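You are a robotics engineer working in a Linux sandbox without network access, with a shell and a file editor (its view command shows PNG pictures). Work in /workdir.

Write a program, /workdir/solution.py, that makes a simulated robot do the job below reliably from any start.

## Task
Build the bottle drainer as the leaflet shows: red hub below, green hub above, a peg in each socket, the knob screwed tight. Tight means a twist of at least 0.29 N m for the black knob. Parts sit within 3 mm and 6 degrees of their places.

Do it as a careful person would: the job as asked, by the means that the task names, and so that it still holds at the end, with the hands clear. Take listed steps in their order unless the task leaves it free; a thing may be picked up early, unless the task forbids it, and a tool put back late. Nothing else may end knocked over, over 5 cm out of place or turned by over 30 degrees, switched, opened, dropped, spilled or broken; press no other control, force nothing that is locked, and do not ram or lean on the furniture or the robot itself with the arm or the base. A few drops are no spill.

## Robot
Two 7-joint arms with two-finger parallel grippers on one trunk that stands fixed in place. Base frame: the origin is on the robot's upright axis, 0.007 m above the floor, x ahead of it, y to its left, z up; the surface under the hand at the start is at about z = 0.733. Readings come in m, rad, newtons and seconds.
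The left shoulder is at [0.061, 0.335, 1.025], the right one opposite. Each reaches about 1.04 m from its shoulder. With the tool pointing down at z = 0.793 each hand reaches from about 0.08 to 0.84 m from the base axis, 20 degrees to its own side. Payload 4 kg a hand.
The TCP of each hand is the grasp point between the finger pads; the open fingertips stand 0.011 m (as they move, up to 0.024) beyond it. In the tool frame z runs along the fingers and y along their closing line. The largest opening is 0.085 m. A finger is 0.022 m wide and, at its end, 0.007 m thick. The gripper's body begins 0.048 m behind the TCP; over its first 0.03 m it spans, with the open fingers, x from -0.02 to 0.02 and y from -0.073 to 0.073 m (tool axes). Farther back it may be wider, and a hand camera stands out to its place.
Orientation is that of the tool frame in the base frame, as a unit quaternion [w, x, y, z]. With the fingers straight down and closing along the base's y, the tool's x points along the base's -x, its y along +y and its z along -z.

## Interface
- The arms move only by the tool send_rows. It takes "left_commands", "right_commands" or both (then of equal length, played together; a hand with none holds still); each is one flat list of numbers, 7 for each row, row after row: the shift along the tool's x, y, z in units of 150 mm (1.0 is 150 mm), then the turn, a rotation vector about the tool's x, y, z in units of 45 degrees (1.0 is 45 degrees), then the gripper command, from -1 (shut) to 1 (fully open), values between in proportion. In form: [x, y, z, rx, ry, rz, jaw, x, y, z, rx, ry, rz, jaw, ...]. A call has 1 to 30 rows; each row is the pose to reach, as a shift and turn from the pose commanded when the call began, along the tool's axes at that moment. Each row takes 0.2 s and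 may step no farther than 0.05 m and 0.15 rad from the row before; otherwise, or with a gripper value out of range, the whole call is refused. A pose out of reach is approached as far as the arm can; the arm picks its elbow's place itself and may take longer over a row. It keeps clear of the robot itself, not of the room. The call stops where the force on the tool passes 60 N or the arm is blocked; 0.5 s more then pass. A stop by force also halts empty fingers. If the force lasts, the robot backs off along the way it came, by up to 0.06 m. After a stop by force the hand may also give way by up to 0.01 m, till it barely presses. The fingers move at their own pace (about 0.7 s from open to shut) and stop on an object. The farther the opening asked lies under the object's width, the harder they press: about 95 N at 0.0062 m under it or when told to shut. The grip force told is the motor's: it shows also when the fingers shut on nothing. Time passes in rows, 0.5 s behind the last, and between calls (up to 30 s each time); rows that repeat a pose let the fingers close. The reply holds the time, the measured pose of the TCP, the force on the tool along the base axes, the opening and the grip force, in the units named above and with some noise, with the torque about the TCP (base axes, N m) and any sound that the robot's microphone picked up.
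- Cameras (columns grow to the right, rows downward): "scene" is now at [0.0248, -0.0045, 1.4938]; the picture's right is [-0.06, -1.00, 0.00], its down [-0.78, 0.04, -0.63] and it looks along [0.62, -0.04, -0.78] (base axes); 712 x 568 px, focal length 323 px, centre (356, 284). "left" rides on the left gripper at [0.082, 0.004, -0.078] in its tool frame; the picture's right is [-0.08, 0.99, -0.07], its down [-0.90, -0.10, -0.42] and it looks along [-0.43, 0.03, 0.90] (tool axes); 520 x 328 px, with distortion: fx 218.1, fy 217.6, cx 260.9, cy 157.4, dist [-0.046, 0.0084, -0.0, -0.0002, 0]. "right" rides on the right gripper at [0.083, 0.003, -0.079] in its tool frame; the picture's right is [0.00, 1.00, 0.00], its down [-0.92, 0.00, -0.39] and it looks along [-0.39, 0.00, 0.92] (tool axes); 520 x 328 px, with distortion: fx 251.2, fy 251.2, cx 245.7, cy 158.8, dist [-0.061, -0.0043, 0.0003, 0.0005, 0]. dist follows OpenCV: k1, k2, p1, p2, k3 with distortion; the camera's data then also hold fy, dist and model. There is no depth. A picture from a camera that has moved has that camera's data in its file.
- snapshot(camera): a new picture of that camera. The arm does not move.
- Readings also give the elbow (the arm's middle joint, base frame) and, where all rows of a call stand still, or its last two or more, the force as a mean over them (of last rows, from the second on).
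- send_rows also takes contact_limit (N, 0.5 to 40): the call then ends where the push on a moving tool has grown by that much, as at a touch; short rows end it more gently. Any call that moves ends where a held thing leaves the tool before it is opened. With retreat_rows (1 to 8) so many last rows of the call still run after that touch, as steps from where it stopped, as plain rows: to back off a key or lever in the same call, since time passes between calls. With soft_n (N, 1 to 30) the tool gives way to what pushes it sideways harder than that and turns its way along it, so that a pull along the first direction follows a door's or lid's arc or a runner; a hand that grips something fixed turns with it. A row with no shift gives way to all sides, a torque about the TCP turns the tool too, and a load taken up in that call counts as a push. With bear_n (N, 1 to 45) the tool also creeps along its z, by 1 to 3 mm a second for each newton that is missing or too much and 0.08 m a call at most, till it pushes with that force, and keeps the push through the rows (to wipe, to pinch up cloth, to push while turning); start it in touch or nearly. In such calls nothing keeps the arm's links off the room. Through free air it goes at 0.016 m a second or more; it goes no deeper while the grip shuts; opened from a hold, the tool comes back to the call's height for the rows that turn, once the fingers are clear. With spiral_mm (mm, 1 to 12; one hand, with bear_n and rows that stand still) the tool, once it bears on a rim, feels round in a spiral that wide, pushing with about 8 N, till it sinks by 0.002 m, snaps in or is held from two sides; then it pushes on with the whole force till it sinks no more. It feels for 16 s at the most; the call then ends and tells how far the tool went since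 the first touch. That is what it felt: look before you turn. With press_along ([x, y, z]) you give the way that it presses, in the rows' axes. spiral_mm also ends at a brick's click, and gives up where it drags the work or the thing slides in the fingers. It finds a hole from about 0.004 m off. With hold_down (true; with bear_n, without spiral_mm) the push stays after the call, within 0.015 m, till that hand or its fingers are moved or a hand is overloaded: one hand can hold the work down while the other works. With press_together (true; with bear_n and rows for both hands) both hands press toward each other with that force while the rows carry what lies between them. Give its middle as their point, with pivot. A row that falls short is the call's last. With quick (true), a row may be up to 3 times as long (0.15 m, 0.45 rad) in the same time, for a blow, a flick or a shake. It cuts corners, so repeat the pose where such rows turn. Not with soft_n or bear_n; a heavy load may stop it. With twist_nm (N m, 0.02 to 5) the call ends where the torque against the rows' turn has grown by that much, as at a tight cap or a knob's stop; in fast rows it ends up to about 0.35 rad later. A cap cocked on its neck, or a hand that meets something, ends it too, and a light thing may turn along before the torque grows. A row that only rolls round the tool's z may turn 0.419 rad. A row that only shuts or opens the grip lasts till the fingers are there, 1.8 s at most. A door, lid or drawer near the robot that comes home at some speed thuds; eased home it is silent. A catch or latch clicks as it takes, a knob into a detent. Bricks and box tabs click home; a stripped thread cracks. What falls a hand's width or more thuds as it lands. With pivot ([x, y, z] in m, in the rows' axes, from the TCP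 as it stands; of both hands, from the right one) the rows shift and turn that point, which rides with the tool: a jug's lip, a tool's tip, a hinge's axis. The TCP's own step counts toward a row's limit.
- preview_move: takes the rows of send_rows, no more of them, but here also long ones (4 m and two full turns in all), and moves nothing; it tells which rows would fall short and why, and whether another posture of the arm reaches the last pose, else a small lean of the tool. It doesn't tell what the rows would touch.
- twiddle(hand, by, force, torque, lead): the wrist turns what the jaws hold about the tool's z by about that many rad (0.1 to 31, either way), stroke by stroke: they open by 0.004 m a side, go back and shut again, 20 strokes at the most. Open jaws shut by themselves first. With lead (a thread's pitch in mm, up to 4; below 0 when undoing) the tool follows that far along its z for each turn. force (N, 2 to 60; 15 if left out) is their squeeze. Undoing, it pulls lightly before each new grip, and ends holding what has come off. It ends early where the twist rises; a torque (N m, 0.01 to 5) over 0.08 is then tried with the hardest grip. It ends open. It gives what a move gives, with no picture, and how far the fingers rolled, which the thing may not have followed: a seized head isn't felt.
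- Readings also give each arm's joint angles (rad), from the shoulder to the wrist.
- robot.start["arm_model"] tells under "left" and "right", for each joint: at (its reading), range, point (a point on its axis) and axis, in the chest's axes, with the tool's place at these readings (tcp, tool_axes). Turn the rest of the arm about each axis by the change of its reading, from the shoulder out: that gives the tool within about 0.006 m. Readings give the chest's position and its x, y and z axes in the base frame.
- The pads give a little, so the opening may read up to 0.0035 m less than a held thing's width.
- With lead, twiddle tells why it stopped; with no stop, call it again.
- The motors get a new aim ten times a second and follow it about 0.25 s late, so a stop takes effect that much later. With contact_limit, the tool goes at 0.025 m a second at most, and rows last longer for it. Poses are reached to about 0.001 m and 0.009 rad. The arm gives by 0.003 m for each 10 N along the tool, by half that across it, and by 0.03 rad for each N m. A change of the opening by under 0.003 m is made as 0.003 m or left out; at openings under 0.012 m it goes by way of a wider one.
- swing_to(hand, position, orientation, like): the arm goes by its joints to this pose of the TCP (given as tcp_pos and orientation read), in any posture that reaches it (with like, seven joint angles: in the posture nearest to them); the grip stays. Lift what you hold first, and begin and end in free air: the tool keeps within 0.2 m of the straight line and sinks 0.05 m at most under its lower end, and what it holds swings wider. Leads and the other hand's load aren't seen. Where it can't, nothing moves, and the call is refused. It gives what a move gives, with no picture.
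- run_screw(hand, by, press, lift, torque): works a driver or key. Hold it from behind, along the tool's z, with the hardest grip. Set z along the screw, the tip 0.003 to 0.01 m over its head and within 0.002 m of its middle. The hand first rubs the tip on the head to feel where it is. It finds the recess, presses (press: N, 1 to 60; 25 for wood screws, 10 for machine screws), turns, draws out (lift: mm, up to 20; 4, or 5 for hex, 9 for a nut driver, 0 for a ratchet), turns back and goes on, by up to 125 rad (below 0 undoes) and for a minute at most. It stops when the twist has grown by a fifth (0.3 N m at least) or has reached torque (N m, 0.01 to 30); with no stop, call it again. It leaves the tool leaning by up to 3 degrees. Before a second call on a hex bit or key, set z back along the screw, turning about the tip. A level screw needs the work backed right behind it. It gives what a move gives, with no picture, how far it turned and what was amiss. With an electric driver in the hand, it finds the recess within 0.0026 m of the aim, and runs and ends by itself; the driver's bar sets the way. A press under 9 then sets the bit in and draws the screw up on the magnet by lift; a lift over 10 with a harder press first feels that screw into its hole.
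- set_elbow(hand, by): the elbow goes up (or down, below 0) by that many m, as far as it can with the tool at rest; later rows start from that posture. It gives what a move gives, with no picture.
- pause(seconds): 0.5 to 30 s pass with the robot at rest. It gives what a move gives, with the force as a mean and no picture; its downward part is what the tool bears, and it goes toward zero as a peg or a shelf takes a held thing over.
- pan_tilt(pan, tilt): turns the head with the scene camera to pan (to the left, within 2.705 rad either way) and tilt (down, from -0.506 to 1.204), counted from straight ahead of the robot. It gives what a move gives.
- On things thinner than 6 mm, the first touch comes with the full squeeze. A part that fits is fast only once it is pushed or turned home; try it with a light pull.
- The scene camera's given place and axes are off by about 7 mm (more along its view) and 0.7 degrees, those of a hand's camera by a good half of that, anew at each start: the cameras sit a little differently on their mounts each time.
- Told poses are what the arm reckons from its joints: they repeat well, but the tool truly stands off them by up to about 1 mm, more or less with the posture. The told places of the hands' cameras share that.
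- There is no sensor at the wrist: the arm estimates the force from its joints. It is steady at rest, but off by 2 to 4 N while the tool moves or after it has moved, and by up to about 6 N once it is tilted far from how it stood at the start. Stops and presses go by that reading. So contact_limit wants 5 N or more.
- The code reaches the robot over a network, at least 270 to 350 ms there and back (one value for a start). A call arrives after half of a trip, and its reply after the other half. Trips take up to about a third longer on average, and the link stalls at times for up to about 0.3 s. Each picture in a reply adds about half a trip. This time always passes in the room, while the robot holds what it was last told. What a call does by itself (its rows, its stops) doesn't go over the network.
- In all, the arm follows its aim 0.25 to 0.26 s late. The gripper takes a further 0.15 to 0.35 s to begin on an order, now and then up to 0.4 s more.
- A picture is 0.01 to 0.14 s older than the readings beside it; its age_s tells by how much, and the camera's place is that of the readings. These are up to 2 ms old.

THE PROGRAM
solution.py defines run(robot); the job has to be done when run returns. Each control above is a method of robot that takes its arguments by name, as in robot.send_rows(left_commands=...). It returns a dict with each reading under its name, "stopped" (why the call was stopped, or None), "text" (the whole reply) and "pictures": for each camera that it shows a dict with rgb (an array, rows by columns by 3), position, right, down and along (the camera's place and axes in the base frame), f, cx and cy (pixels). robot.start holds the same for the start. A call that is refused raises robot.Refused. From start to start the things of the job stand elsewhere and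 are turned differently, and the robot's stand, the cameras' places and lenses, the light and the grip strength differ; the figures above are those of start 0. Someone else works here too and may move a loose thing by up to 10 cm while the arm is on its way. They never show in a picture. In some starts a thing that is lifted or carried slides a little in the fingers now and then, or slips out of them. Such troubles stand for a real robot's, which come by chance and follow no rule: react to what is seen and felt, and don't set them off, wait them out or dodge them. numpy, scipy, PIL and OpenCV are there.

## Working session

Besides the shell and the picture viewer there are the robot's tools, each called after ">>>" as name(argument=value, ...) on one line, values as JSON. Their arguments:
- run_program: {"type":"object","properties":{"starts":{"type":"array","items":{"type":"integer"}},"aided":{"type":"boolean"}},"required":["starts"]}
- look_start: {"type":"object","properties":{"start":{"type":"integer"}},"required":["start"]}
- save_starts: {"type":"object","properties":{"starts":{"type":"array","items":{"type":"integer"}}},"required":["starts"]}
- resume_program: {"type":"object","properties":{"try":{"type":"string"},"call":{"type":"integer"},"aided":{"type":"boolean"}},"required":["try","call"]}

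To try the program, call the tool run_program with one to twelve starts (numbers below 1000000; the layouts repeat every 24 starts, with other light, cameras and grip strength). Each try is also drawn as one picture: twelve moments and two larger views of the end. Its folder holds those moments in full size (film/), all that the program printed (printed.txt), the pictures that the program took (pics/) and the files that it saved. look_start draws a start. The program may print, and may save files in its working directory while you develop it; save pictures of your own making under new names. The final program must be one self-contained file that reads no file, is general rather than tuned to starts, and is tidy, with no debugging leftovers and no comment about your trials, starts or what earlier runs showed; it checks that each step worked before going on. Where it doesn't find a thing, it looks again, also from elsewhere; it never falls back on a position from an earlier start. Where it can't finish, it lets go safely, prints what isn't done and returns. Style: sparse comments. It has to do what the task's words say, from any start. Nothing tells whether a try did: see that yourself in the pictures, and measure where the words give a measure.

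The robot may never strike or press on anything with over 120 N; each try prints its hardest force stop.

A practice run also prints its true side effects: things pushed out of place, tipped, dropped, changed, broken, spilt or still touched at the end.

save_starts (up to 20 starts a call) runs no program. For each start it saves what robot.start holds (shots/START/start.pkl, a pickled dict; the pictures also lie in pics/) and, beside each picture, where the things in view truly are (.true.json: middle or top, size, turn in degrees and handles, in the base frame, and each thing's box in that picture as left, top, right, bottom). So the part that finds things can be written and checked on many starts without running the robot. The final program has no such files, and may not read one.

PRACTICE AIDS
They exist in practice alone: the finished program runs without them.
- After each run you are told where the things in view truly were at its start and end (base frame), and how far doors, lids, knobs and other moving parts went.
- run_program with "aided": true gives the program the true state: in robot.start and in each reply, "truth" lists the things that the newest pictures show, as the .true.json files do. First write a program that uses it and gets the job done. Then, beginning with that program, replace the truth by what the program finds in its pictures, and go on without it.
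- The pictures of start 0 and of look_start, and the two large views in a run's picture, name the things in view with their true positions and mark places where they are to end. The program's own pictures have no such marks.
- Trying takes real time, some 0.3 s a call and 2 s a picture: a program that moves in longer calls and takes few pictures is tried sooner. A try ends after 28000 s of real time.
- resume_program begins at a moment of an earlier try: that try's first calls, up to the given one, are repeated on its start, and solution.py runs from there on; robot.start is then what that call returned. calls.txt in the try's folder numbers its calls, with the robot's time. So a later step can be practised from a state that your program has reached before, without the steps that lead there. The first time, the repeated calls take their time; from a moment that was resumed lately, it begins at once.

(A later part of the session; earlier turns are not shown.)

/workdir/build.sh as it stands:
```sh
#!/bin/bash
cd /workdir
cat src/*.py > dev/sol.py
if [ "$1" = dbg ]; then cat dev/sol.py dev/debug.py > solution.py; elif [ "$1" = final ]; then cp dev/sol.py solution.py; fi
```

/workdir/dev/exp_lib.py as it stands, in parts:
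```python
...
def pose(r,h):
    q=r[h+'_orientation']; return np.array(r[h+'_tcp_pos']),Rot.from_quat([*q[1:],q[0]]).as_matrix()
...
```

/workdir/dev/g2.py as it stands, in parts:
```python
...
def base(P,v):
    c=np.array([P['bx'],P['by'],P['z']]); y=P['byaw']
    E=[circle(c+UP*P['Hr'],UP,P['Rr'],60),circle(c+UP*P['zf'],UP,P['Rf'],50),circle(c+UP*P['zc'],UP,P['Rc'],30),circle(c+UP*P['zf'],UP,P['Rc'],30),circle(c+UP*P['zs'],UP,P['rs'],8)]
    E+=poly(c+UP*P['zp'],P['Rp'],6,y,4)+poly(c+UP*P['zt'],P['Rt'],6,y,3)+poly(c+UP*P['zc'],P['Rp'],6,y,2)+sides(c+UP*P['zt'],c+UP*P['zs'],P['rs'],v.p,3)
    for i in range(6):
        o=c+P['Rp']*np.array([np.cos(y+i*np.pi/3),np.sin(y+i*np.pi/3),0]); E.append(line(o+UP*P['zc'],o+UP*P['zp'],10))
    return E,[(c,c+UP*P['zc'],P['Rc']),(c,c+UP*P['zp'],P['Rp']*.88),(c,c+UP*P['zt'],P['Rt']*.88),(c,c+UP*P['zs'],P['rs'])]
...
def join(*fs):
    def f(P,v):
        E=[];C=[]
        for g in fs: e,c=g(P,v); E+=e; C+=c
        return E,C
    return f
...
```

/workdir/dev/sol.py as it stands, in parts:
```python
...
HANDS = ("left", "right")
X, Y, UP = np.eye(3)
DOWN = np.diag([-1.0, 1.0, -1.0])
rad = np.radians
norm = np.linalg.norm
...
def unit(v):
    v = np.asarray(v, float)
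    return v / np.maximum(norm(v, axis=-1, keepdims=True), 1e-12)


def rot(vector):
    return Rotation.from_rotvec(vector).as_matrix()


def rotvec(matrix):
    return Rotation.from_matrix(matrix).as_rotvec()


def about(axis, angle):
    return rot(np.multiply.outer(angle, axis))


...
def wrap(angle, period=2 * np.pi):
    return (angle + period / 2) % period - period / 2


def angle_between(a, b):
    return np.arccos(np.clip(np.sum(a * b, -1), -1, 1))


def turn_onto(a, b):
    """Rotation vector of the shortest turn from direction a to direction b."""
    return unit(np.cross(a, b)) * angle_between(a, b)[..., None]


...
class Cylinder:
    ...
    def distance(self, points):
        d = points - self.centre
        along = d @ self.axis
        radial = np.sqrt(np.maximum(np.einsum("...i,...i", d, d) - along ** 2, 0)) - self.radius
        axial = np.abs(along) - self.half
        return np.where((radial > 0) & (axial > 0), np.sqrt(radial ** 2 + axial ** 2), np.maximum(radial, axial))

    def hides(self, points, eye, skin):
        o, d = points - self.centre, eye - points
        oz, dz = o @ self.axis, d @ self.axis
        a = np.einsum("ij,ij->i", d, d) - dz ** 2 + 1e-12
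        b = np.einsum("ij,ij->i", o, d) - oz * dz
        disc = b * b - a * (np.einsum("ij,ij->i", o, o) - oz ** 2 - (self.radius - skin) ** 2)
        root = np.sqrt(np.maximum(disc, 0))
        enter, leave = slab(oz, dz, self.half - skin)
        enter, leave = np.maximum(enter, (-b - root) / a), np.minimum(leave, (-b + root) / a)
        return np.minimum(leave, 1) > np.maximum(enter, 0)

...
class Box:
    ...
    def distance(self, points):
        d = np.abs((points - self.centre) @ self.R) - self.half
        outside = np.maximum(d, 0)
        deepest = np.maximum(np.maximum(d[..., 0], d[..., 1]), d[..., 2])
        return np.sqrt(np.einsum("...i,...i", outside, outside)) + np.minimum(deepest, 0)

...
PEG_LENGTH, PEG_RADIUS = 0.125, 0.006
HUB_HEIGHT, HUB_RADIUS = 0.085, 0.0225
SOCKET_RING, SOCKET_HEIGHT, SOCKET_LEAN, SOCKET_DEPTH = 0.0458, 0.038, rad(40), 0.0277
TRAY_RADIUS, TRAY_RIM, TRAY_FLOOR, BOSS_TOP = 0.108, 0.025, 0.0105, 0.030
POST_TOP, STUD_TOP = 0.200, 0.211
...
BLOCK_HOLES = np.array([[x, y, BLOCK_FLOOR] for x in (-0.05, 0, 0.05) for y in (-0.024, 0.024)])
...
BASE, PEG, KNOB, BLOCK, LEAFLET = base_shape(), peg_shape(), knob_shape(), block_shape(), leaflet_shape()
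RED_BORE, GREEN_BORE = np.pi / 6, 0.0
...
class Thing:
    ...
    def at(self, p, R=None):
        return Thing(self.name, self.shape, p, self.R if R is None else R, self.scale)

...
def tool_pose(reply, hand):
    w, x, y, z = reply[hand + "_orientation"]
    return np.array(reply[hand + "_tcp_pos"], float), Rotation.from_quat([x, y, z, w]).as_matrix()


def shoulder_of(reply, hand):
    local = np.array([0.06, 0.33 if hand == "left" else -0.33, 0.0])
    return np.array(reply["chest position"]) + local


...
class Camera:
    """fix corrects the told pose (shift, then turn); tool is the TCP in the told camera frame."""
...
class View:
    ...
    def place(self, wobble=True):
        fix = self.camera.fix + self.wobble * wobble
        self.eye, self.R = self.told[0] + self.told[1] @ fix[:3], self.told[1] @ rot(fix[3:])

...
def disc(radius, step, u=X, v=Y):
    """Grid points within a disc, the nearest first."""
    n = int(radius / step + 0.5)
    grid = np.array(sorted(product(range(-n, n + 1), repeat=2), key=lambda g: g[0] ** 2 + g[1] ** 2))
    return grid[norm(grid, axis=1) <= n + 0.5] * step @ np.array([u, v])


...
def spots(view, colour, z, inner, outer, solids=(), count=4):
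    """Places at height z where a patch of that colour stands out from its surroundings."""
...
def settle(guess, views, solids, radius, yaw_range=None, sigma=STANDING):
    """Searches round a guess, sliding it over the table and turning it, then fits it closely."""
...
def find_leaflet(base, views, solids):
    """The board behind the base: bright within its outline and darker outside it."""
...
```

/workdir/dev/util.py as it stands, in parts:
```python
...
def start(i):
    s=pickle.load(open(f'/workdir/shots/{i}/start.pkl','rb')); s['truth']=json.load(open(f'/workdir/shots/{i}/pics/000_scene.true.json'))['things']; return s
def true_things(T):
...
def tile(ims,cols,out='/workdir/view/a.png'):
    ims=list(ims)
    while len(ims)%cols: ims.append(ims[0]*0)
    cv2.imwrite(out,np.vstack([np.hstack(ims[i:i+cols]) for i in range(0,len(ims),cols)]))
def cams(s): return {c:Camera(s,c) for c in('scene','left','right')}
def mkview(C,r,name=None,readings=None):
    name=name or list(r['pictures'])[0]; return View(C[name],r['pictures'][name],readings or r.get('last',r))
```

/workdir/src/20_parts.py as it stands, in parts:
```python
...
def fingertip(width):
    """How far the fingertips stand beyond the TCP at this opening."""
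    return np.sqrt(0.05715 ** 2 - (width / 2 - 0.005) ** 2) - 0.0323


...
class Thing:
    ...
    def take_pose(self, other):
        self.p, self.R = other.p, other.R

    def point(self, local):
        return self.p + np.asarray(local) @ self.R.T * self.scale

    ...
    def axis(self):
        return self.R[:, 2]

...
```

View /workdir/view/a.png

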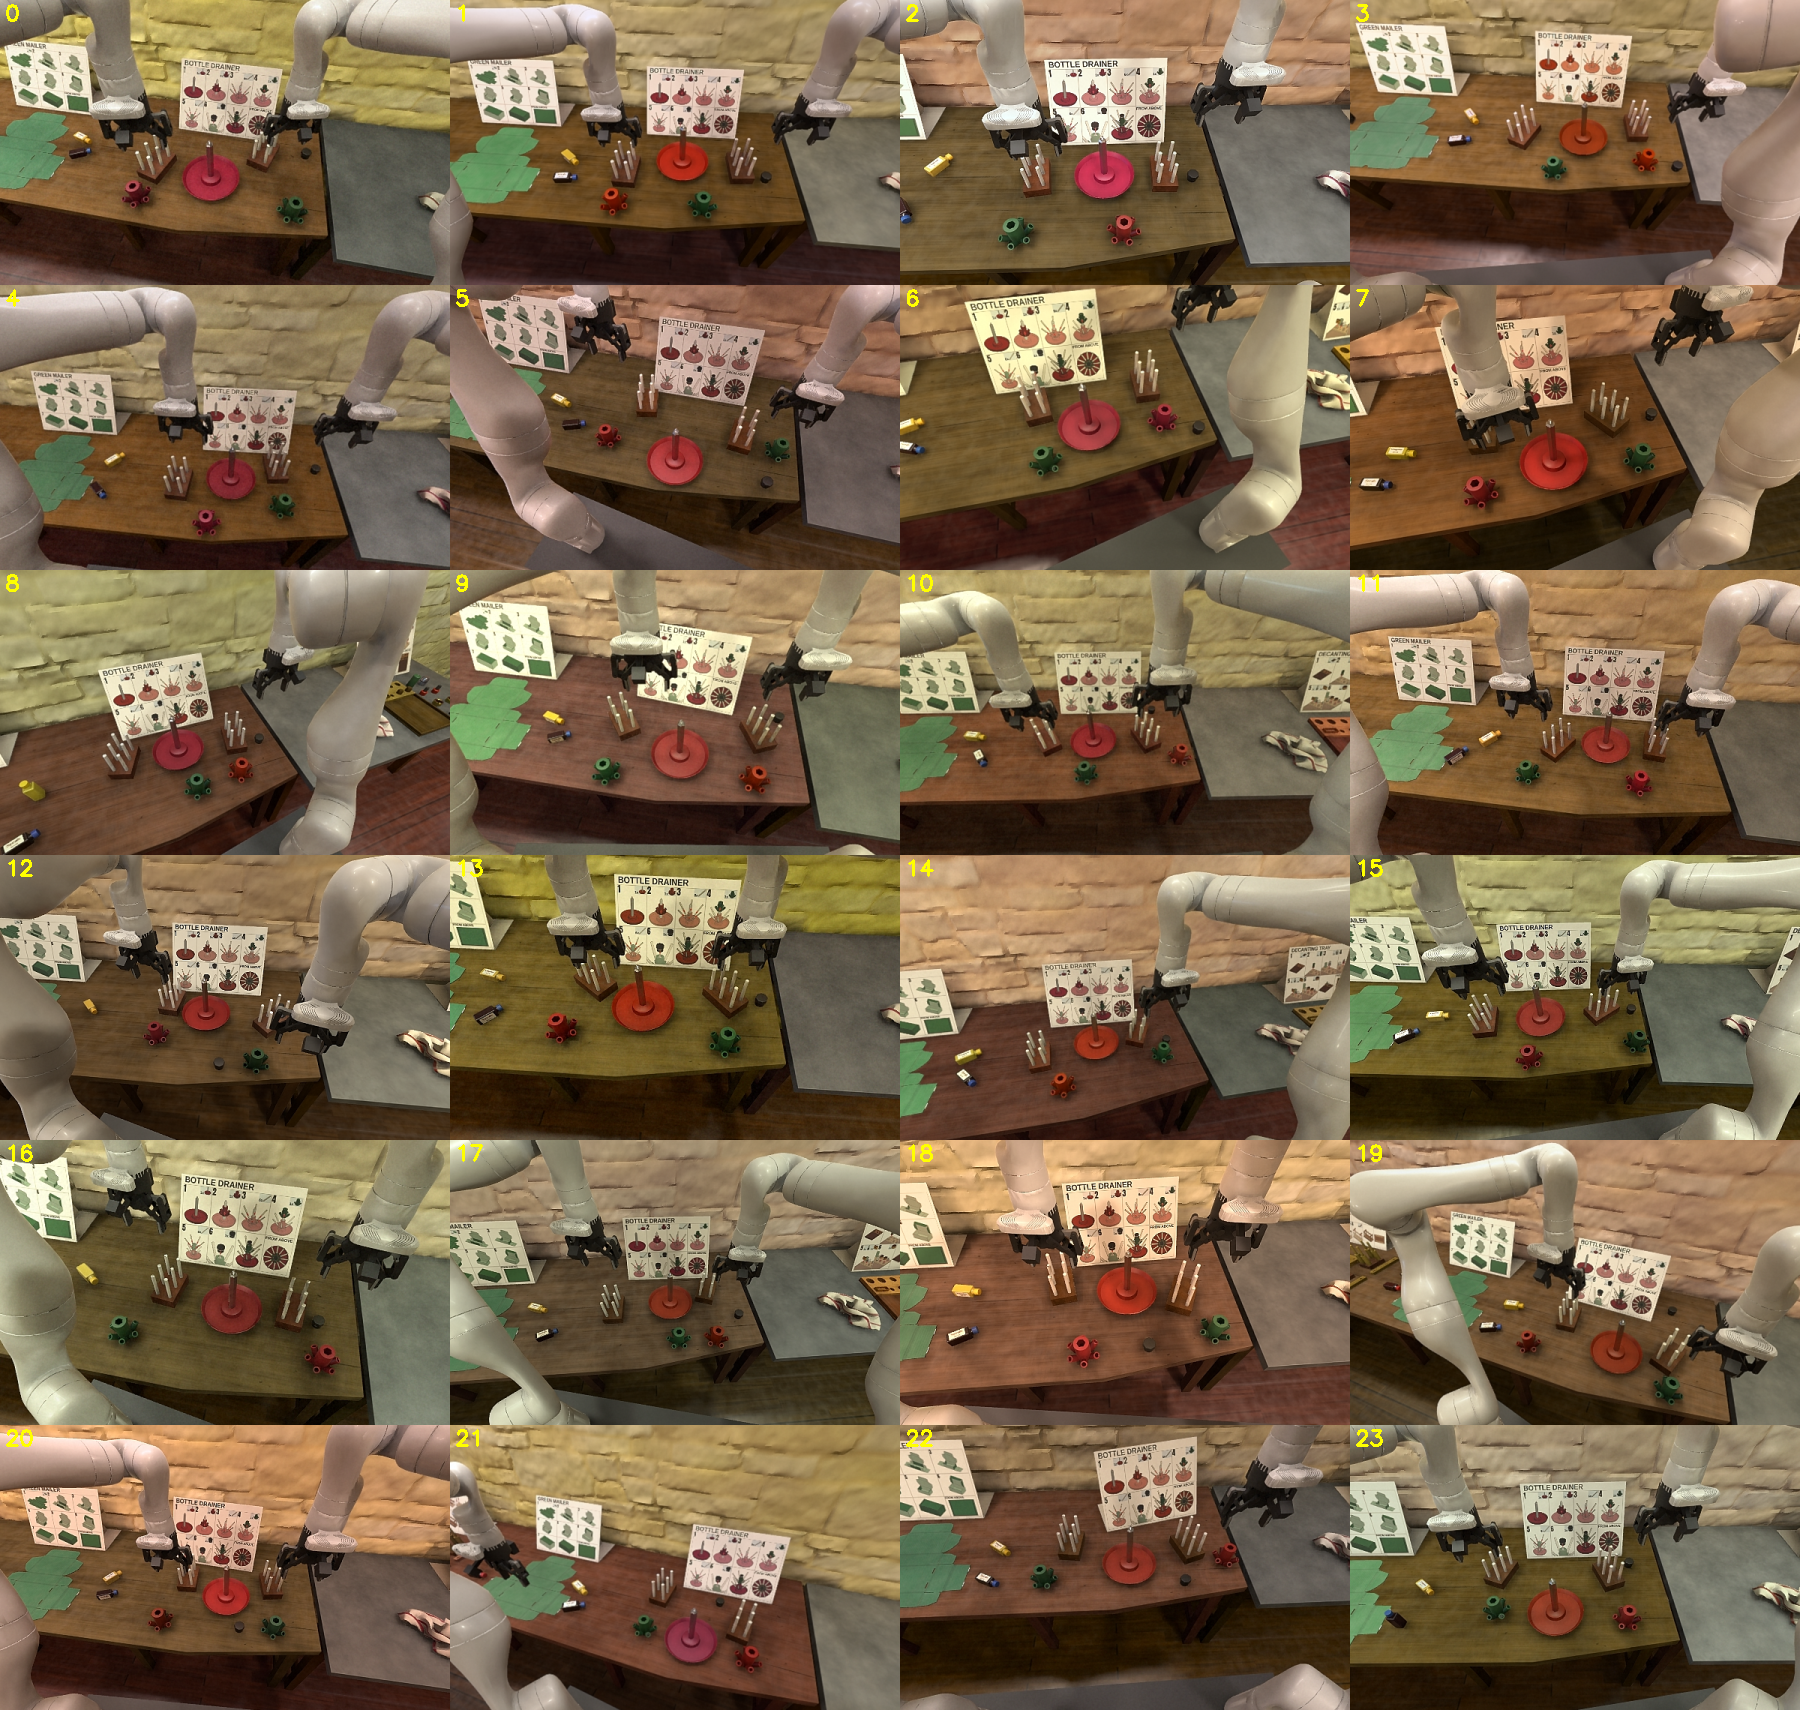

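```bash
cd /workdir && cat > src/50_planning.py <<'E'
# ---------------------------------------------------------------- reach and clearance

UPPER_ARM, FOREARM, HAND_LENGTH, ELBOW_OUT = 0.4207, 0.3143, 0.3095, rad(20)
JOINT_SIGNS = {"left": np.array([-1, 1, 1, 1, 1, 1, 1]), "right": np.array([1, 1, -1, 1, -1, 1, -1])}
WIDE_OPEN, STAND_OFF = 0.085, 0.065
BLOCKED = 100.0


def attitude(lean, roll):
    """The tool rolled about the vertical and then leant by a level rotation vector."""
    return rot(lean) @ about(UP, roll) @ DOWN


def to_node(p, R):
    """A pose as place, lean and roll, in which routes run straight."""
    lean = turn_onto(-UP, R[:, 2])
    level = rot(-lean) @ R
    return np.array([*p, *lean[:2], np.arctan2(-level[1, 0], -level[0, 0])])


def from_nodes(nodes):
    return nodes[:, :3], attitude(nodes[:, 3:6] * [1, 1, 0], nodes[:, 5])


def ramp(value, easy, limit):
    return np.maximum((value - easy) / (limit - easy), 0)


def penalty(share):
    """Cost of using up that share of a margin."""
    return share ** 2 + BLOCKED * share * (share > 1)


class Posture:
    """The arm's likely posture for an array of tool poses, with the elbow up and a little outward."""

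    def __init__(self, shoulder, P, R):
        self.shoulder, self.wrist = shoulder, P - HAND_LENGTH * R[..., 2]
        self.span, forward = norm(self.wrist - shoulder, axis=-1), unit(self.wrist - shoulder)
        left = unit(np.cross(UP, forward))
        out = np.cos(ELBOW_OUT) * np.cross(forward, left) + np.sin(ELBOW_OUT) * np.sign(shoulder[1]) * left
        along = ((self.span ** 2 + UPPER_ARM ** 2 - FOREARM ** 2) / (2 * self.span))[..., None]
        self.upper = along * forward + np.sqrt(np.maximum(UPPER_ARM ** 2 - along ** 2, 0)) * out
        self.fore, self.hinge = unit(self.wrist - shoulder - self.upper), np.cross(out, forward)
        W = np.stack([np.cross(self.hinge, self.fore), self.hinge, self.fore], -2) @ R * [-1, -1, 1]
        self.bend = np.arccos(np.clip(W[..., 2, 2], -1, 1))
        self.swing = np.arctan2(W[..., 1, 2], W[..., 0, 2])
        self.spin = wrap(np.arctan2(W[..., 1, 0] - W[..., 0, 1], W[..., 0, 0] + W[..., 1, 1]) - self.swing)

    def unwind(self, swing, spin):
        """Makes the wrist joints continuous along the last axis, beginning near the given ones."""
        roll, own = np.unwrap(self.swing + self.spin), np.unwrap(self.swing, period=np.pi)
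        roll += 2 * np.pi * np.round((swing + spin - roll[..., :1]) / (2 * np.pi))
        self.swing = own + np.pi * np.round((swing - own[..., :1]) / np.pi)
        self.spin = roll - self.swing

    def strain(self):
        """How much of the margin to each of the arm's limits is used up."""
        from_trunk = np.minimum(norm((self.wrist - self.shoulder)[..., :2], axis=-1), norm(self.wrist[..., :2], axis=-1))
        return np.array([ramp(self.span, 0.66, 0.725), ramp(self.span, 0.34, 0.26), ramp(from_trunk, 0.28, 0.17),
                         ramp(self.bend, 1.7, 1.99), ramp(self.bend, 0.5, -0.1),
                         ramp(np.abs(self.swing), 1.0, 2.9), ramp(np.abs(self.spin), 2.2, 2.95)])

    def joints(self, hand):
        turn, tip = np.arctan2(self.upper[1], self.upper[0]), angle_between(UP, unit(self.upper))
        x, y, _ = self.hinge @ about(UP, turn) @ about(Y, tip)
        elbow = angle_between(unit(self.upper), self.fore)
        return JOINT_SIGNS[hand] * [turn, tip, np.arctan2(-x, y), elbow, self.swing, self.bend, self.spin]


def hand_spheres(width):
    """The gripper, its camera and the wrist as rows of x, y, z and radius in the tool frame."""
    tip, y = fingertip(width), width / 2
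    side = [(x, y + 0.0035, tip - back, 0.004) for x in (-0.007, 0.007) for back in (0.004, 0.014, 0.024, 0.034)]
    side += [(0, y + 0.0035, tip - 0.004, 0.004), (0, y + 0.009, tip - 0.018, 0.008), (0, y + 0.012, tip - 0.032, 0.01),
             (0, y + 0.016, tip - 0.048, 0.015), (0, y + 0.025, tip - 0.06, 0.016), (0, 0.043 + 0.3 * y, -0.064, 0.02),
             (0.013, 0.018, -0.055, 0.008), (-0.013, 0.018, -0.055, 0.008), (0.056, 0.03, -0.16, 0.024)]
    middle = [(0.013, 0, -0.055, 0.008), (-0.013, 0, -0.055, 0.008), (0, 0, -0.1, 0.04), (0.082, 0, -0.08, 0.014),
              (0.09, 0, -0.1, 0.03), (0.05, 0, -0.125, 0.025)]
    middle += [(0, 0, z, 0.05) for z in np.linspace(-0.145, -HAND_LENGTH, 5)]
    return np.vstack([side, np.array(side) * [1, -1, 1, 1], middle])


def thing_spheres(thing):
    rows = []
    for rod in thing.bulk:
        inset = min(rod.radius / 2, rod.half) * rod.axis
        count = max(int(rod.half / rod.radius) + 1, 2)
        rows += [(*p, 1.1 * rod.radius) for p in np.linspace(rod.a + inset, rod.b - inset, count)]
    return np.array(rows)


class Room:
    """What stands in the way: the table top and groups of solids."""

    def __init__(self, table, groups):
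        self.table, self.groups = table, groups

    def gaps(self, P, R, spheres, far=0.05):
        """The least gap from the spheres to the table and to each group, at each pose."""
        centres = (P[..., None, :] + spheres[:, :3] @ np.swapaxes(R, -1, -2)).reshape(-1, 3)
        radii, squares = np.resize(spheres[:, 3], len(centres)), np.einsum("ij,ij->i", centres, centres)
        layers = [(centres[:, 2] - radii - self.table + 0.003).reshape(-1, len(spheres)).min(1)]
        for solids in self.groups:
            middle = np.mean([s.centre for s in solids], 0)
            bound = max(norm(s.centre - middle) + s.bound for s in solids) + far
            near = np.flatnonzero(squares - centres @ (2 * middle) + middle @ middle < (radii + bound) ** 2)
            layer = np.full(len(layers[0]), far)
            if len(near):
                points = centres[near]
                np.minimum.at(layer, near // len(spheres), np.min([s.distance(points) for s in solids], 0) - radii[near])
            layers.append(layer)
        return np.reshape(layers, (-1,) + P.shape[:-1])

    def crowding(self, P, R, spheres, wanted=0.02, least=0.003):
        """Cost of the tightest place along the first axis of P."""
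        return penalty(ramp(self.gaps(P, R, spheres).min(1), wanted, least)).sum(0)


class Route:
    """A clear way between two poses over two via points, improved by random trial."""

    KNOTS = np.concatenate([np.arange(12) / 12, 1 + np.arange(24) / 24, 2 + np.arange(13) / 12])
    BLEND = np.array([np.maximum(1 - np.abs(k - np.arange(4)), 0) for k in KNOTS])

    def __init__(self, room, spheres, shoulder, wrist, start, goal, rng):
        self.room, self.spheres, self.shoulder, self.wrist = room, spheres, shoulder, wrist
        a, b = to_node(*start), to_node(*goal)
        b[5] = a[5] + wrap(b[5] - a[5])
        ends = [b + [0, 0, 0, 0, 0, 2 * np.pi * k] for k in (0, 1, -1)]
        rises = np.outer([0, 0.04, 0.08, 0.14, 0.2], [0, 0, 1, 0, 0, 0])
        tries = np.array([[a, (a + t * (end - a) + rise) * lean, (end - t * (end - a) + rise) * lean, end]
                          for end in ends for rise in rises for t in (0.05, 0.3)
                          for lean in (1, [1, 1, 1, 0.3, 0.3, 1])])
        for rounds in range(14):
            costs, wrists = self.rate(tries)
            order = np.argsort(costs)
            self.cost, self.end_wrist, self.nodes = costs[order[0]], wrists[order[0]], self.BLEND @ tries[order[0]]
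            if self.clear and (rounds >= 3 or self.cost < 1):
                break
            tries = np.tile(tries[order[:6]], (8, 1, 1))
            size = rng.choice([0.15, 0.4, 1.0], (42, 1, 1)) * [0.08, 0.08, 0.08, 0.3, 0.3, 0.6]
            tries[6:, 1:3] += rng.normal(size=(42, 2, 6)) * size

    @property
    def clear(self):
        return self.cost < BLOCKED

    def rate(self, tries):
        nodes = self.BLEND @ tries
        P, R = from_nodes(nodes.reshape(-1, 6))
        P, R = P.reshape(len(tries), -1, 3), R.reshape(len(tries), -1, 3, 3)
        gone = np.cumsum(norm(np.diff(nodes, axis=1, prepend=nodes[:, :1]) * [1, 1, 1, 0.2, 0.2, 0.08], axis=2), 1)
        posture = Posture(self.shoulder, P, R)
        posture.unwind(*self.wrist)
        strain = posture.strain()
        strain /= np.maximum(strain[..., :1] + 0.03, 1)
        gaps = self.room.gaps(P, R, self.spheres)
        least = np.minimum(gaps[..., :1] + 0.1 * gone, gaps[..., -1:] + 0.1 * (gone[:, -1:] - gone)) - 0.002
        least = np.minimum(least, 0.015)
        shares = np.vstack([strain, ramp(gaps, least + 0.025, least)])
        worst = shares.max(2)
        cost = gone[:, -1] + 2 * (shares ** 2).mean(2).sum(0) + BLOCKED * (worst * (worst > 1)).sum(0)
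        return cost, np.column_stack([posture.swing[:, -1], posture.spin[:, -1]])

    def poses(self, step, turn):
        """The route cut into rows no longer than that."""
        P, R = from_nodes(self.nodes)
        turns = norm(rotvec(R[1:] @ R[:-1].transpose(0, 2, 1)), axis=1)
        time = np.cumsum([0, *np.maximum(norm(np.diff(P, axis=0), axis=1) / step, turns / turn) + 1e-9])
        ticks = np.linspace(0, time[-1], int(time[-1]) + 2)[1:]
        return from_nodes(np.column_stack([np.interp(ticks, time, column) for column in self.nodes.T]))


class Grips:
    """Tool poses in a thing's own frame, each with a cost."""

    def __init__(self, p, R, cost):
        self.p, self.R, self.cost = np.array(p), np.array(R), np.array(cost, float)

    @classmethod
    def on_axis(cls, rows):
        """Rows of height, distance short of the axis, tilt and turn (degrees) and cost."""
        height, short, tilt, turn, cost = np.array(rows, float).T
        R = about(UP, rad(turn)) @ about(Y, -rad(tilt)) @ DOWN
        return cls(np.outer(height, UP) - short[:, None] * R[:, :, 2], R, cost)

    @classmethod
    def holding(cls, held):
        return cls([-held.p @ held.R], [held.R.T], [0])


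class Station:
    """All ways to grip a thing where it is, or is to be; it leaves or comes in a line from travel away."""

    def __init__(self, thing, travel, grips, opening, room, shoulders, period=None):
        self.thing, self.travel = thing, travel
        spins = thing.R @ about(UP, np.arange(0, 6.28, period or thing.shape.period or rad(15)))
        self.P = thing.p + np.einsum("kij,gj->gki", spins, grips.p)
        self.R = spins @ grips.R[:, None]
        back = -STAND_OFF * self.R[..., 2]
        stops = np.array([self.P + d for d in (back, 0, travel, back / 2, back / 4, travel / 3, 2 * travel / 3)])
        self.cost, self.spin = {}, {}
        for hand, shoulder in shoulders.items():
            posture = Posture(shoulder, stops[:3], self.R)
            torn = (np.ptp(posture.spin, axis=0) > 2) | (np.ptp(posture.swing, axis=0) > 2)
            self.cost[hand] = penalty(posture.strain().max(1)).sum(0) + BLOCKED * torn
            self.spin[hand] = posture.spin[1] + posture.swing[1]
        useful = np.min(list(self.cost.values()), 0) < BLOCKED
        if useful.any():
            crowding = 2 * room.crowding(stops[:, useful], self.R[useful], hand_spheres(opening))
            for cost in self.cost.values():
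                cost[useful] += crowding

    def poses(self, grip, spin):
        """Tool poses: stood off, gripping, and with the thing lifted clear."""
        p, R = self.P[grip, spin], self.R[grip, spin]
        return (p - STAND_OFF * R[:, 2], R), (p, R), (p + self.travel, R)


def transfers(sources, goals, grips, rolls):
    """Cost, hand, grip, source, its spin, goal and its spin for all workable pairs, the cheapest first."""
    found = []
    for (hand, roll), source, goal in product(rolls.items(), sources, goals):
        fetch = source.cost[hand] + 0.05 * np.abs(source.spin[hand] - roll) + grips.cost[:, None]
        turning = 0.08 * np.abs(source.spin[hand][:, :, None] - goal.spin[hand][:, None])
        for grip, cost in enumerate(fetch[:, :, None] + goal.cost[hand][:, None] + turning):
            first, second = np.unravel_index(cost.argmin(), cost.shape)
            if cost.min() < BLOCKED:
                found.append((cost.min(), hand, grip, source, first, goal, second))
    return sorted(found, key=lambda option: option[0])


E
cat > dev/p1.py <<'E'
from util import *
import os
def peg_grips(s): return Grips.on_axis([(PEG_LENGTH*s-d,0,t,0,c+((t-12)/60)**2+.4*(t<-35)) for t in range(-70,71,10) for d,c in((.02,0),)])
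def hub_grips(s): return Grips.on_axis([(HUB_HEIGHT*s-.012-.006*np.cos(rad(t))-.004*abs(t)/50,.006,t,r,((t-20)/70)**2+.5*(t<0)) for t in (-55,-48,-42,-20,0,15,30,42,48,55) for r in range(0,60,12)])
def knob_grips(s,ts): return Grips.on_axis([(.026*s,.011,t,22.5,(t/30)**2) for t in ts])
def layout(i):
    S=start(i); T=true_things(S['truth']); C=cams(S); v=mkview(C,S,'scene')
    T['leaflet']=find_leaflet(T['drainer base'],[v],T['drainer base'].solids); return S,T
rng=np.random.default_rng(0)
for i in map(int,sys.argv[1:]):
    S,T=layout(i)
    if 'block0' not in T or len(T)<7: print(i,'incomplete',list(T)); continue
    sh={h:shoulder_of(S,h) for h in HANDS}; base=T['drainer base']; s=base.scale; z=base.p[2]
    pegs=[Thing('peg',PEG,T[b].point(h),np.eye(3),s) for b in('block0','block1') for h in BLOCK_HOLES]
    things=[base,T['red hub'],T['green hub'],T['black knob'],T['leaflet']]+[Thing('b',BLOCK,T[b].p,T[b].R,s) for b in('block0','block1')]+pegs
    room=lambda *ex: Room(z,[t.bulk for t in things if t not in ex])
    out=[]; t0=time.time(); pose={h:(np.array([.28,.8*np.sign(sh[h][1]),1.08]),attitude(np.zeros(3),1.1*np.sign(sh[h][1]))) for h in HANDS}; wr={}
    for h in HANDS: q=Posture(sh[h],*pose[h]); wr[h]=(q.swing,q.spin)
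    def do(src,lift,goals,entry,grips,op,period=None):
        so=[Station(t,lift*UP,grips,op,room(t),sh) for t in src]; go=[Station(g,entry*g.axis,grips,op,room(),sh,period) for g in goals]
        opts=[transfers(so,[g],grips,{h:sum(wr[h]) for h in HANDS}) for g in go]
        if not all(opts): out.append('NONE'); opts=[o for o in opts if o]
        if not opts: return src[0],goals[0]
        c,h,g,a,ka,b,kb=max(opts,key=lambda o:o[0][0])[0]
        A,B=a.poses(g,ka),b.poses(g,kb); held=a.thing.at((a.thing.p-A[1][0])@A[1][1],A[1][1].T@a.thing.R)
        r1=Route(room(),hand_spheres(op),sh[h],wr[h],pose[h],A[0],rng); q=Posture(sh[h],*A[2])
        r2=Route(room(a.thing),np.vstack([hand_spheres(op),thing_spheres(held)]),sh[h],(q.swing,q.spin),A[2],B[2],rng); q=Posture(sh[h],*B[0]); wr[h]=(q.swing,q.spin); pose[h]=B[0]
        tilt=np.degrees(np.arctan2(-held.axis[0],-held.axis[2]))
        out.append('%s%+.0f:%.1f'%(h[0],tilt,c)+('' if r1.clear else ' R1!')+('' if r2.clear else ' R2!'))
        a.thing.take_pose(b.thing); return a.thing,b.thing
    free=list(pegs)
    for n,hh,bore in(('red hub',BOSS_TOP,RED_BORE),('green hub',BOSS_TOP+HUB_HEIGHT,GREEN_BORE)):
        hub=T[n]; goal=hub.at(base.point(hh*UP),base.R@about(UP,-bore)); do([hub],.04,[goal],(STUD_TOP-hh)*s+.02,hub_grips(s),.072); hub.take_pose(goal)
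        goals=[Thing('peg',PEG,hub.point(m-SOCKET_DEPTH*f[:,2]),hub.R@f,s) for m,f in map(socket,range(6))]
        while goals:
            a,b=do(free,.05,goals,SOCKET_DEPTH+.025,peg_grips(s),.03); free.remove(a); goals.remove(b)
        out.append('|')
    k=T['black knob']; do([k],.03,[k.at(base.point(.207*UP))],.025,knob_grips(s,(-20,-10,0,10,20)),.065,rad(15))
    print(i,*out,round(time.time()-t0),flush=True)
E
./build.sh; cd dev; export OMP_NUM_THREADS=1 OPENBLAS_NUM_THREADS=1; (python p1.py $(seq 0 11) > /tmp/a.txt 2>&1 &  python p1.py $(seq 12 23) > /tmp/b.txt 2>&1; wait); cat /tmp/a.txt /tmp/b.txt
```

```text
0 r+48:0.4 r+40:1.1 l+30:0.8 r-10:0.3 r+10:0.2 l+10:0.1 l+10:0.1 | l+15:0.0 r+70:1.1 r+20:0.3 r+20:0.1 l+30:0.2 l+20:0.2 l+10:0.1 | r-10:0.2 3
1 l+48:0.5 l+70:1.8 r+50:0.5 l-10:0.3 r+10:0.1 r+10:0.1 l+10:0.0 | r+30:0.1 r+70:2.1 l+50:0.6 r+20:0.1 r+20:0.1 l+10:0.1 r+10:0.1 | r-20:0.6 3
2 l+48:0.4 l+50:1.9 r+30:0.2 l-10:0.5 r+30:0.2 l+20:0.1 l+10:0.0 | r+15:0.1 r+50:1.8 l+40:0.5 l-20:0.9 r+20:0.2 r+10:0.0 r+10:0.0 | r-0:0.1 4
3 r+48:0.4 l+60:2.1 r+40:1.0 r+10:0.3 l+10:0.2 r-0:0.1 l-0:0.1 | r+15:0.1 r+70:1.7 l+40:1.2 l+20:0.2 r+30:0.1 l-30:0.7 l+20:0.2 | r-10:0.2 3
4 l+48:0.5 l+50:1.3 l+20:0.3 r+10:0.2 l+10:0.1 r+10:0.1 l+10:0.0 | r+15:0.1 l+30:0.5 r+40:0.4 l-20:0.6 r+10:0.1 r+10:0.1 r-0:0.1 | r-0:0.1 4
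5 l+48:0.4 l+20:0.5 l+20:0.3 l+10:0.2 l+10:0.0 l+20:0.2 r+10:0.2 | r+15:0.0 r+20:0.2 l+30:0.2 l+20:0.2 r-10:0.1 l-0:0.1 l+20:0.1 | l-0:0.0 3
6 l+48:0.5 l+40:1.1 r+30:0.4 r+20:0.5 r+20:0.1 r+10:0.2 r+10:0.0 | r+15:0.1 r+50:0.6 l-20:0.6 r+20:0.1 r-10:0.3 r-20:0.4 r+30:0.3 | r-0:0.0 3
7 l+48:0.4 r+30:0.5 r+10:0.1 l+10:0.2 r+20:0.2 l+20:0.1 r+10:0.0 | r+15:0.0 l+20:0.3 r+30:0.3 r+20:0.4 r+20:0.2 r+20:0.2 r+10:0.0 | r-0:0.0 3
8 r+48:0.6 l+50:1.4 r+40:0.7 l+10:0.2 r+10:0.2 l+20:0.1 r+10:0.0 | r+15:0.1 r+60:1.6 l+40:0.3 r+20:0.1 r+10:0.1 r-20:0.5 r+20:0.2 | r-0:0.0 3
9 r+48:0.4 l-20:0.8 r+10:0.2 r+20:0.1 r+10:0.2 l+10:0.1 l+10:0.2 | l+15:0.0 r+40:0.4 l+30:0.2 r+20:0.1 l-0:0.1 r+10:0.0 l+10:0.0 | r-0:0.0 3
10 l+48:0.4 r+60:2.0 l+50:0.7 l+10:0.3 r+20:0.3 l+10:0.0 r+20:0.1 | l+15:0.2 l+70:1.1 r+40:0.5 l+30:0.7 l+20:0.1 l-0:0.2 l+10:0.1 | r-20:1.0 3
11 l+48:0.4 r+70:3.0 r+30:0.4 l+30:0.9 l+20:0.3 l+10:0.4 l+20:0.1 | r+30:0.1 l+60:1.4 r+50:1.1 l-30:1.6 r+20:0.2 r-10:0.2 r-10:0.2 | r-20:0.5 3
12 l+48:0.4 l+40:1.7 l+60:1.6 l+30:0.7 l+20:0.3 r+30:0.4 l+30:0.4 | l+15:0.1 l+60:2.2 l+50:2.0 l+20:0.3 l+10:0.2 l+20:0.2 l+20:0.1 | l+10:0.1 4
13 l+48:0.4 r+50:1.6 l+30:0.6 l-10:0.4 r+20:0.3 l-0:0.1 r+10:0.1 | l+15:0.1 l+60:1.3 r+20:0.6 r+10:0.1 l+10:0.1 l+30:0.4 r+10:0.0 | r-10:0.4 3
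14 r+48:0.4 r+70:2.9 l+30:1.2 r+30:0.5 r+10:0.2 l+10:0.3 r+30:0.3 | r+30:0.1 r-50:1.9 l+60:1.0 l-30:1.6 r+10:0.0 r+10:0.1 r+10:0.0 | r-10:0.3 3
15 l+48:0.5 l+60:1.6 r+30:0.3 l-10:0.3 r+10:0.2 l+10:0.1 r+10:0.1 | r+30:0.1 l+70:1.7 l+40:0.5 l+30:0.9 r+10:0.1 r-0:0.1 r+10:0.0 | r-10:0.4 3
16 l+48:0.3 l+40:1.3 r+10:0.3 l+10:0.1 r+10:0.1 l+10:0.3 l+10:0.0 | l+15:0.1 l+40:1.0 l+30:0.2 r-10:0.4 r+10:0.1 l+10:0.0 r+10:0.0 | l-0:0.1 4
17 l+48:0.4 l+60:1.8 l+40:1.1 r+20:0.5 l+10:0.3 r+10:0.1 l+10:0.0 | l+15:0.1 l+70:1.1 r+40:0.3 l+30:1.4 r+50:0.8 r+30:0.7 r+30:0.3 | r-20:0.5 3
18 r+48:0.5 l+40:1.1 r+40:1.0 l-0:0.2 r+10:0.1 r+10:0.1 l+10:0.0 | r+15:0.1 l+60:1.3 r+20:0.2 l+20:0.1 r+10:0.1 l+10:0.1 l+10:0.0 | l-10:0.1 3
19 l+48:0.4 l+40:1.4 l+30:0.5 r-10:0.5 l+20:0.2 l+10:0.3 l+20:0.1 | l+15:0.0 r+70:1.2 r+20:0.1 l+40:1.3 l+20:0.1 l+10:0.0 l+10:0.0 | NONE 3
20 r+48:0.4 r+50:2.0 l+30:0.3 r-10:0.5 l+10:0.2 r-0:0.1 l-0:0.1 | l+15:0.1 l-50:1.6 r+30:0.3 l-20:0.9 l+20:0.2 l-0:0.1 l+20:0.2 | l+10:0.3 3
21 l+48:0.4 l+30:1.0 l+20:0.3 l+10:0.4 l-0:0.1 r+10:0.3 l-10:0.2 | l+15:0.0 r+30:0.3 l+30:0.2 l+20:0.6 l+30:0.2 l+20:0.3 l+10:0.0 | l-10:0.2 3
22 r+48:0.5 l+50:1.7 r+40:0.6 l+10:0.4 r+10:0.3 r-0:0.1 l+20:0.1 | l+30:0.1 r+60:1.7 l+50:0.6 r+30:1.3 l+20:0.2 l-20:0.6 l+20:0.2 | r+10:0.1 3
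23 r+48:0.4 l-30:1.3 r+20:0.3 r+10:0.4 l+10:0.3 r+10:0.1 r-0:0.1 | l+15:0.1 r+40:0.4 r+30:0.8 l+10:0.5 l+20:0.2 l+20:0.4 l+20:0.1 | r-0:0.0 3
```

```bash
cd /workdir && cat > src/60_arms.py <<'E'
# ---------------------------------------------------------------- moving the arms

class Link:
    """The robot with its newest readings and its cameras."""

    def __init__(self, robot):
        self.robot, self.readings = robot, robot.start
        self.cameras = {name: Camera(robot.start, name) for name in ("scene", *HANDS)}

    def move(self, control, **arguments):
        self.readings = getattr(self.robot, control)(**arguments)
        return self.readings

    def look(self, name):
        return View(self.cameras[name], self.robot.snapshot(camera=name)["pictures"][name], self.readings)


class Arm:
    """aim is the pose last commanded, from which rows count; held is a thing in the tool frame."""

    def __init__(self, link, hand):
        self.link, self.hand, self.camera = link, hand, link.cameras[hand]
        self.shoulder = shoulder_of(link.readings, hand)
        self.aim, self.opening, self.held = self.pose, WIDE_OPEN, None
        side = np.sign(self.shoulder[1])
        self.home = self.shoulder + [0.22, 0.44 * side, 0.06], attitude(np.zeros(3), 1.1 * side)

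    def reading(self, name):
        return np.array(self.link.readings[f"{self.hand}_{name}"])

    @property
    def pose(self):
        return tool_pose(self.link.readings, self.hand)

    @property
    def flipped(self):
        return self.reading("joint angles")[5] < 0

    @property
    def wrist(self):
        """Swing and spin of the wrist, as they would be with the elbow in its usual place."""
        joints = self.reading("joint angles") * JOINT_SIGNS[self.hand]
        swing = wrap(Posture(self.shoulder, *self.pose).swing + np.pi * self.flipped)
        return swing, joints[4] + joints[6] - swing

    @property
    def spheres(self):
        spheres = hand_spheres(min(float(self.reading("width")), WIDE_OPEN))
        return spheres if self.held is None else np.vstack([spheres, thing_spheres(self.held)])

    def rows(self, P, R):
        p, frame = self.aim
        turns = rotvec(frame.T @ R)
        for last, turn in zip(turns, turns[1:]):
            if norm(turn - 2 * np.pi * unit(turn) - last) < norm(turn - last):
                turn -= 2 * np.pi * unit(turn)
        jaw = np.full(len(P), np.clip(2 * self.opening / WIDE_OPEN - 1, -1, 1))
        return {self.hand + "_commands": np.column_stack([(P - p) @ frame / 0.15, turns / rad(45), jaw]).ravel().tolist()}

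    def can_follow(self, P, R):
        keep = np.unique(np.linspace(0, len(P) - 1, 30).round().astype(int))
        try:
            reply = self.link.robot.preview_move(**self.rows(P[keep], R[keep]))
        except self.link.robot.Refused:
            return False
        return not any("fall short" in key for key in reply)

    def follow(self, P, R, **options):
        """Plays the poses; tells whether they ran to their end."""
        for part in np.array_split(np.arange(len(P)), -(-len(P) // 30)):
            reply = self.link.move("send_rows", **self.rows(P[part], R[part]), **options)
            (p, frame), last = self.pose, part[-1]
            lag, twist = p - P[last], rotvec(frame @ R[last].T)
            if reply["stopped"] or any("out of reach" in key for key in reply):
                self.aim = p, frame
                return False
            share = 1.0 if "bear_n" in options or norm(lag) > 0.01 or norm(twist) > 0.04 else 0.25
            self.aim = P[last] + share * lag, rot(share * twist) @ R[last]
        return True

    def straight(self, p, R=None, step=0.03, exact=False, **options):
        """A straight move; an exact one makes up for how far the tool now stands off its aim."""
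        (start, frame), (origin, measured) = self.aim, self.pose if exact else self.aim
        shift, turn = p - origin, np.zeros(3) if R is None else rotvec(R @ measured.T)
        shares = np.linspace(0, 1, int(max(norm(shift) / step, norm(turn) / 0.12)) + 2)[1:, None]
        return self.follow(start + shares * shift, rot(shares * turn) @ frame, **options)

    def stand(self, count=1, **options):
        return self.follow(*(np.array([part] * count) for part in self.aim), **options)

    def set_jaws(self, opening):
        if opening != self.opening:
            self.opening = opening
            self.stand()

    def swing(self, p, R):
        """Goes there by the joints, into the usual posture."""
        x, y, z, w = Rotation.from_matrix(R).as_quat().tolist()
        like = Posture(self.shoulder, p, R).joints(self.hand).tolist()
        try:
            self.link.move("swing_to", hand=self.hand, position=p.tolist(), orientation=[w, x, y, z], like=like)
        except self.link.robot.Refused:
            return
        self.aim = self.pose


E
cat > src/70_job.py <<'E'
# ---------------------------------------------------------------- the job

class Job:
    def __init__(self, robot):
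        self.link = Link(robot)
        self.arms = {hand: Arm(self.link, hand) for hand in HANDS}
        self.rng = np.random.default_rng(0)
        self.table, self.things = 0.74, []
        self.clutter = [Box([0.8, 0, self.table], [0.55, 1.0, 0.15])]

    def room(self, *excluded):
        return Room(self.table, [t.bulk for t in self.things if t not in excluded] + [[c] for c in self.clutter])

    def solids(self, *excluded):
        return [s for t in self.things if t not in excluded for s in t.solids]

    def travel(self, arm, goal):
        for _ in range(3):
            route = Route(self.room(), arm.spheres, arm.shoulder, arm.wrist, arm.aim, goal, self.rng)
            poses = route.poses(0.04, 0.14)
            if route.clear and arm.can_follow(*poses):
                return arm.follow(*poses)
            print("route failed", route.cost)
        return False

    def viewpoints(self, arm, point, distance, unlike):
        leans, rolls = disc(rad(45), rad(15)), rad(np.arange(0, 360, 20))
        R = attitude(np.repeat(leans, len(rolls), 0), np.tile(rolls, len(leans)))
        sight = R @ arm.camera.axes @ unit([0, -0.15, 1])
        P = point - distance * sight - R @ arm.camera.eye
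        posture = Posture(arm.shoulder, P, R)
        cost = 2 * penalty(posture.strain()).sum(0) + self.room().crowding(P[None], R, arm.spheres, 0.06, 0.035)
        cost += 0.3 * norm(P - arm.aim[0], axis=1) + 0.05 * np.abs(posture.swing + posture.spin - sum(arm.wrist))
        cost += ramp(angle_between(sight, -UP), rad(40), rad(65)) ** 2
        for view in unlike:
            cost += np.exp(-(angle_between(sight, unit(point - view.eye)) / 0.6) ** 2)
            cost += np.exp(-angle_between(R[:, :, 1], view.R[:, 0]) ** 2)
        return [(P[i], R[i]) for i in np.argsort(cost)[:40:5] if cost[i] < BLOCKED]

    def survey(self):
        for arm in self.arms.values():
            self.travel(arm, arm.home)
        scene = self.link.look("scene")
        p = spots(scene, "red", self.table + 0.02, 0.09, 0.135)[0][0] - 0.02 * UP
        base = settle(Thing("base", BASE, p, np.eye(3), 0.97), [scene], [], 0.02, 0)
        self.things = [base, find_leaflet(base, [scene], base.solids)]
        for arm in self.arms.values():
            views = []
            side = np.sign(arm.shoulder[1])
            for point, distance in [(base.p + [0, side * 0.09, 0.06], 0.34)] * 3 + [(base.p + 0.13 * UP, 0.2)]:
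                any(self.travel(arm, pose) for pose in self.viewpoints(arm, point, distance, views))
                views.append(self.link.look(arm.hand))
            self.travel(arm, arm.home)
        self.link.look("scene")


def run(robot):
    Job(robot).survey()
E
cat > dev/debug.py <<'E'


import pickle as _pickle, time as _time, traceback as _tb
np.set_printoptions(precision=4, suppress=True, linewidth=200)
_LOG = []
_OUT = []
def note(*a):
    _OUT.append(' '.join(str(x) for x in a))
class _Spy:
    def __init__(s, robot):
        s._r = robot; s.start = robot.start; s.Refused = robot.Refused; _LOG.append(('start', {}, robot.start)); s.truth = robot.start.get('truth')
    def __getattr__(s, name):
        f = getattr(s._r, name)
        def call(**kw):
            opts = {k: (len(v) // 7 if k.endswith('commands') else (np.round(v, 2).tolist() if isinstance(v, (list, float)) else v)) for k, v in kw.items()}
            try:
                r = f(**kw)
            except s.Refused as e:
                _LOG.append((name, kw, str(e))); note('  #%d' % (len(_LOG) - 1), name, opts, 'REFUSED', e); raise
            _LOG.append((name, kw, r))
            if name == 'snapshot': s.truth = r.get('truth')
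            h = kw.get('hand') or ('left' if 'left_commands' in kw else 'right')
            extra = [l[:330] for l in r['text'].split('\n') if not l.startswith(('time', 'left_', 'right_', 'chest', 'head pan')) and 'joints allow' not in l] if name != 'snapshot' else ''
            if h + '_tcp_pos' in r:
                note('  #%d' % (len(_LOG) - 1), name, opts, 't', r['time'], 'p', r[h + '_tcp_pos'], 'F', r[h + '_ft_force'], 'T', r[h + '_wrist_torque'], 'w', r[h + '_width'], r[h + '_grasp_force'], 'q', np.round(r[h + '_joint angles'], 1).tolist(), extra or '')
            else:
                note('  #%d' % (len(_LOG) - 1), name, opts, extra)
            return r
        return call
_run = run
def run(robot):
    global _SPY
    t0 = _time.time(); c0 = _time.process_time(); _SPY = _Spy(robot)
    try:
        _run(_SPY)
    except Exception:
        note(_tb.format_exc()); print(_tb.format_exc()[-900:])
    finally:
        if not getattr(robot, 'replay', False):
            _pickle.dump(_LOG, open('log.pkl', 'wb')); open('debug.txt', 'w').write('\n'.join(_OUT) + '\n')
        print('calls', len(_LOG), 'real', round(_time.time() - t0), 'cpu', round(_time.process_time() - c0))
E
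./build.sh dbg; df -h /workdir | tail -1
```

```text
/dev/vda        252G  1.7G   80G   3% /
```

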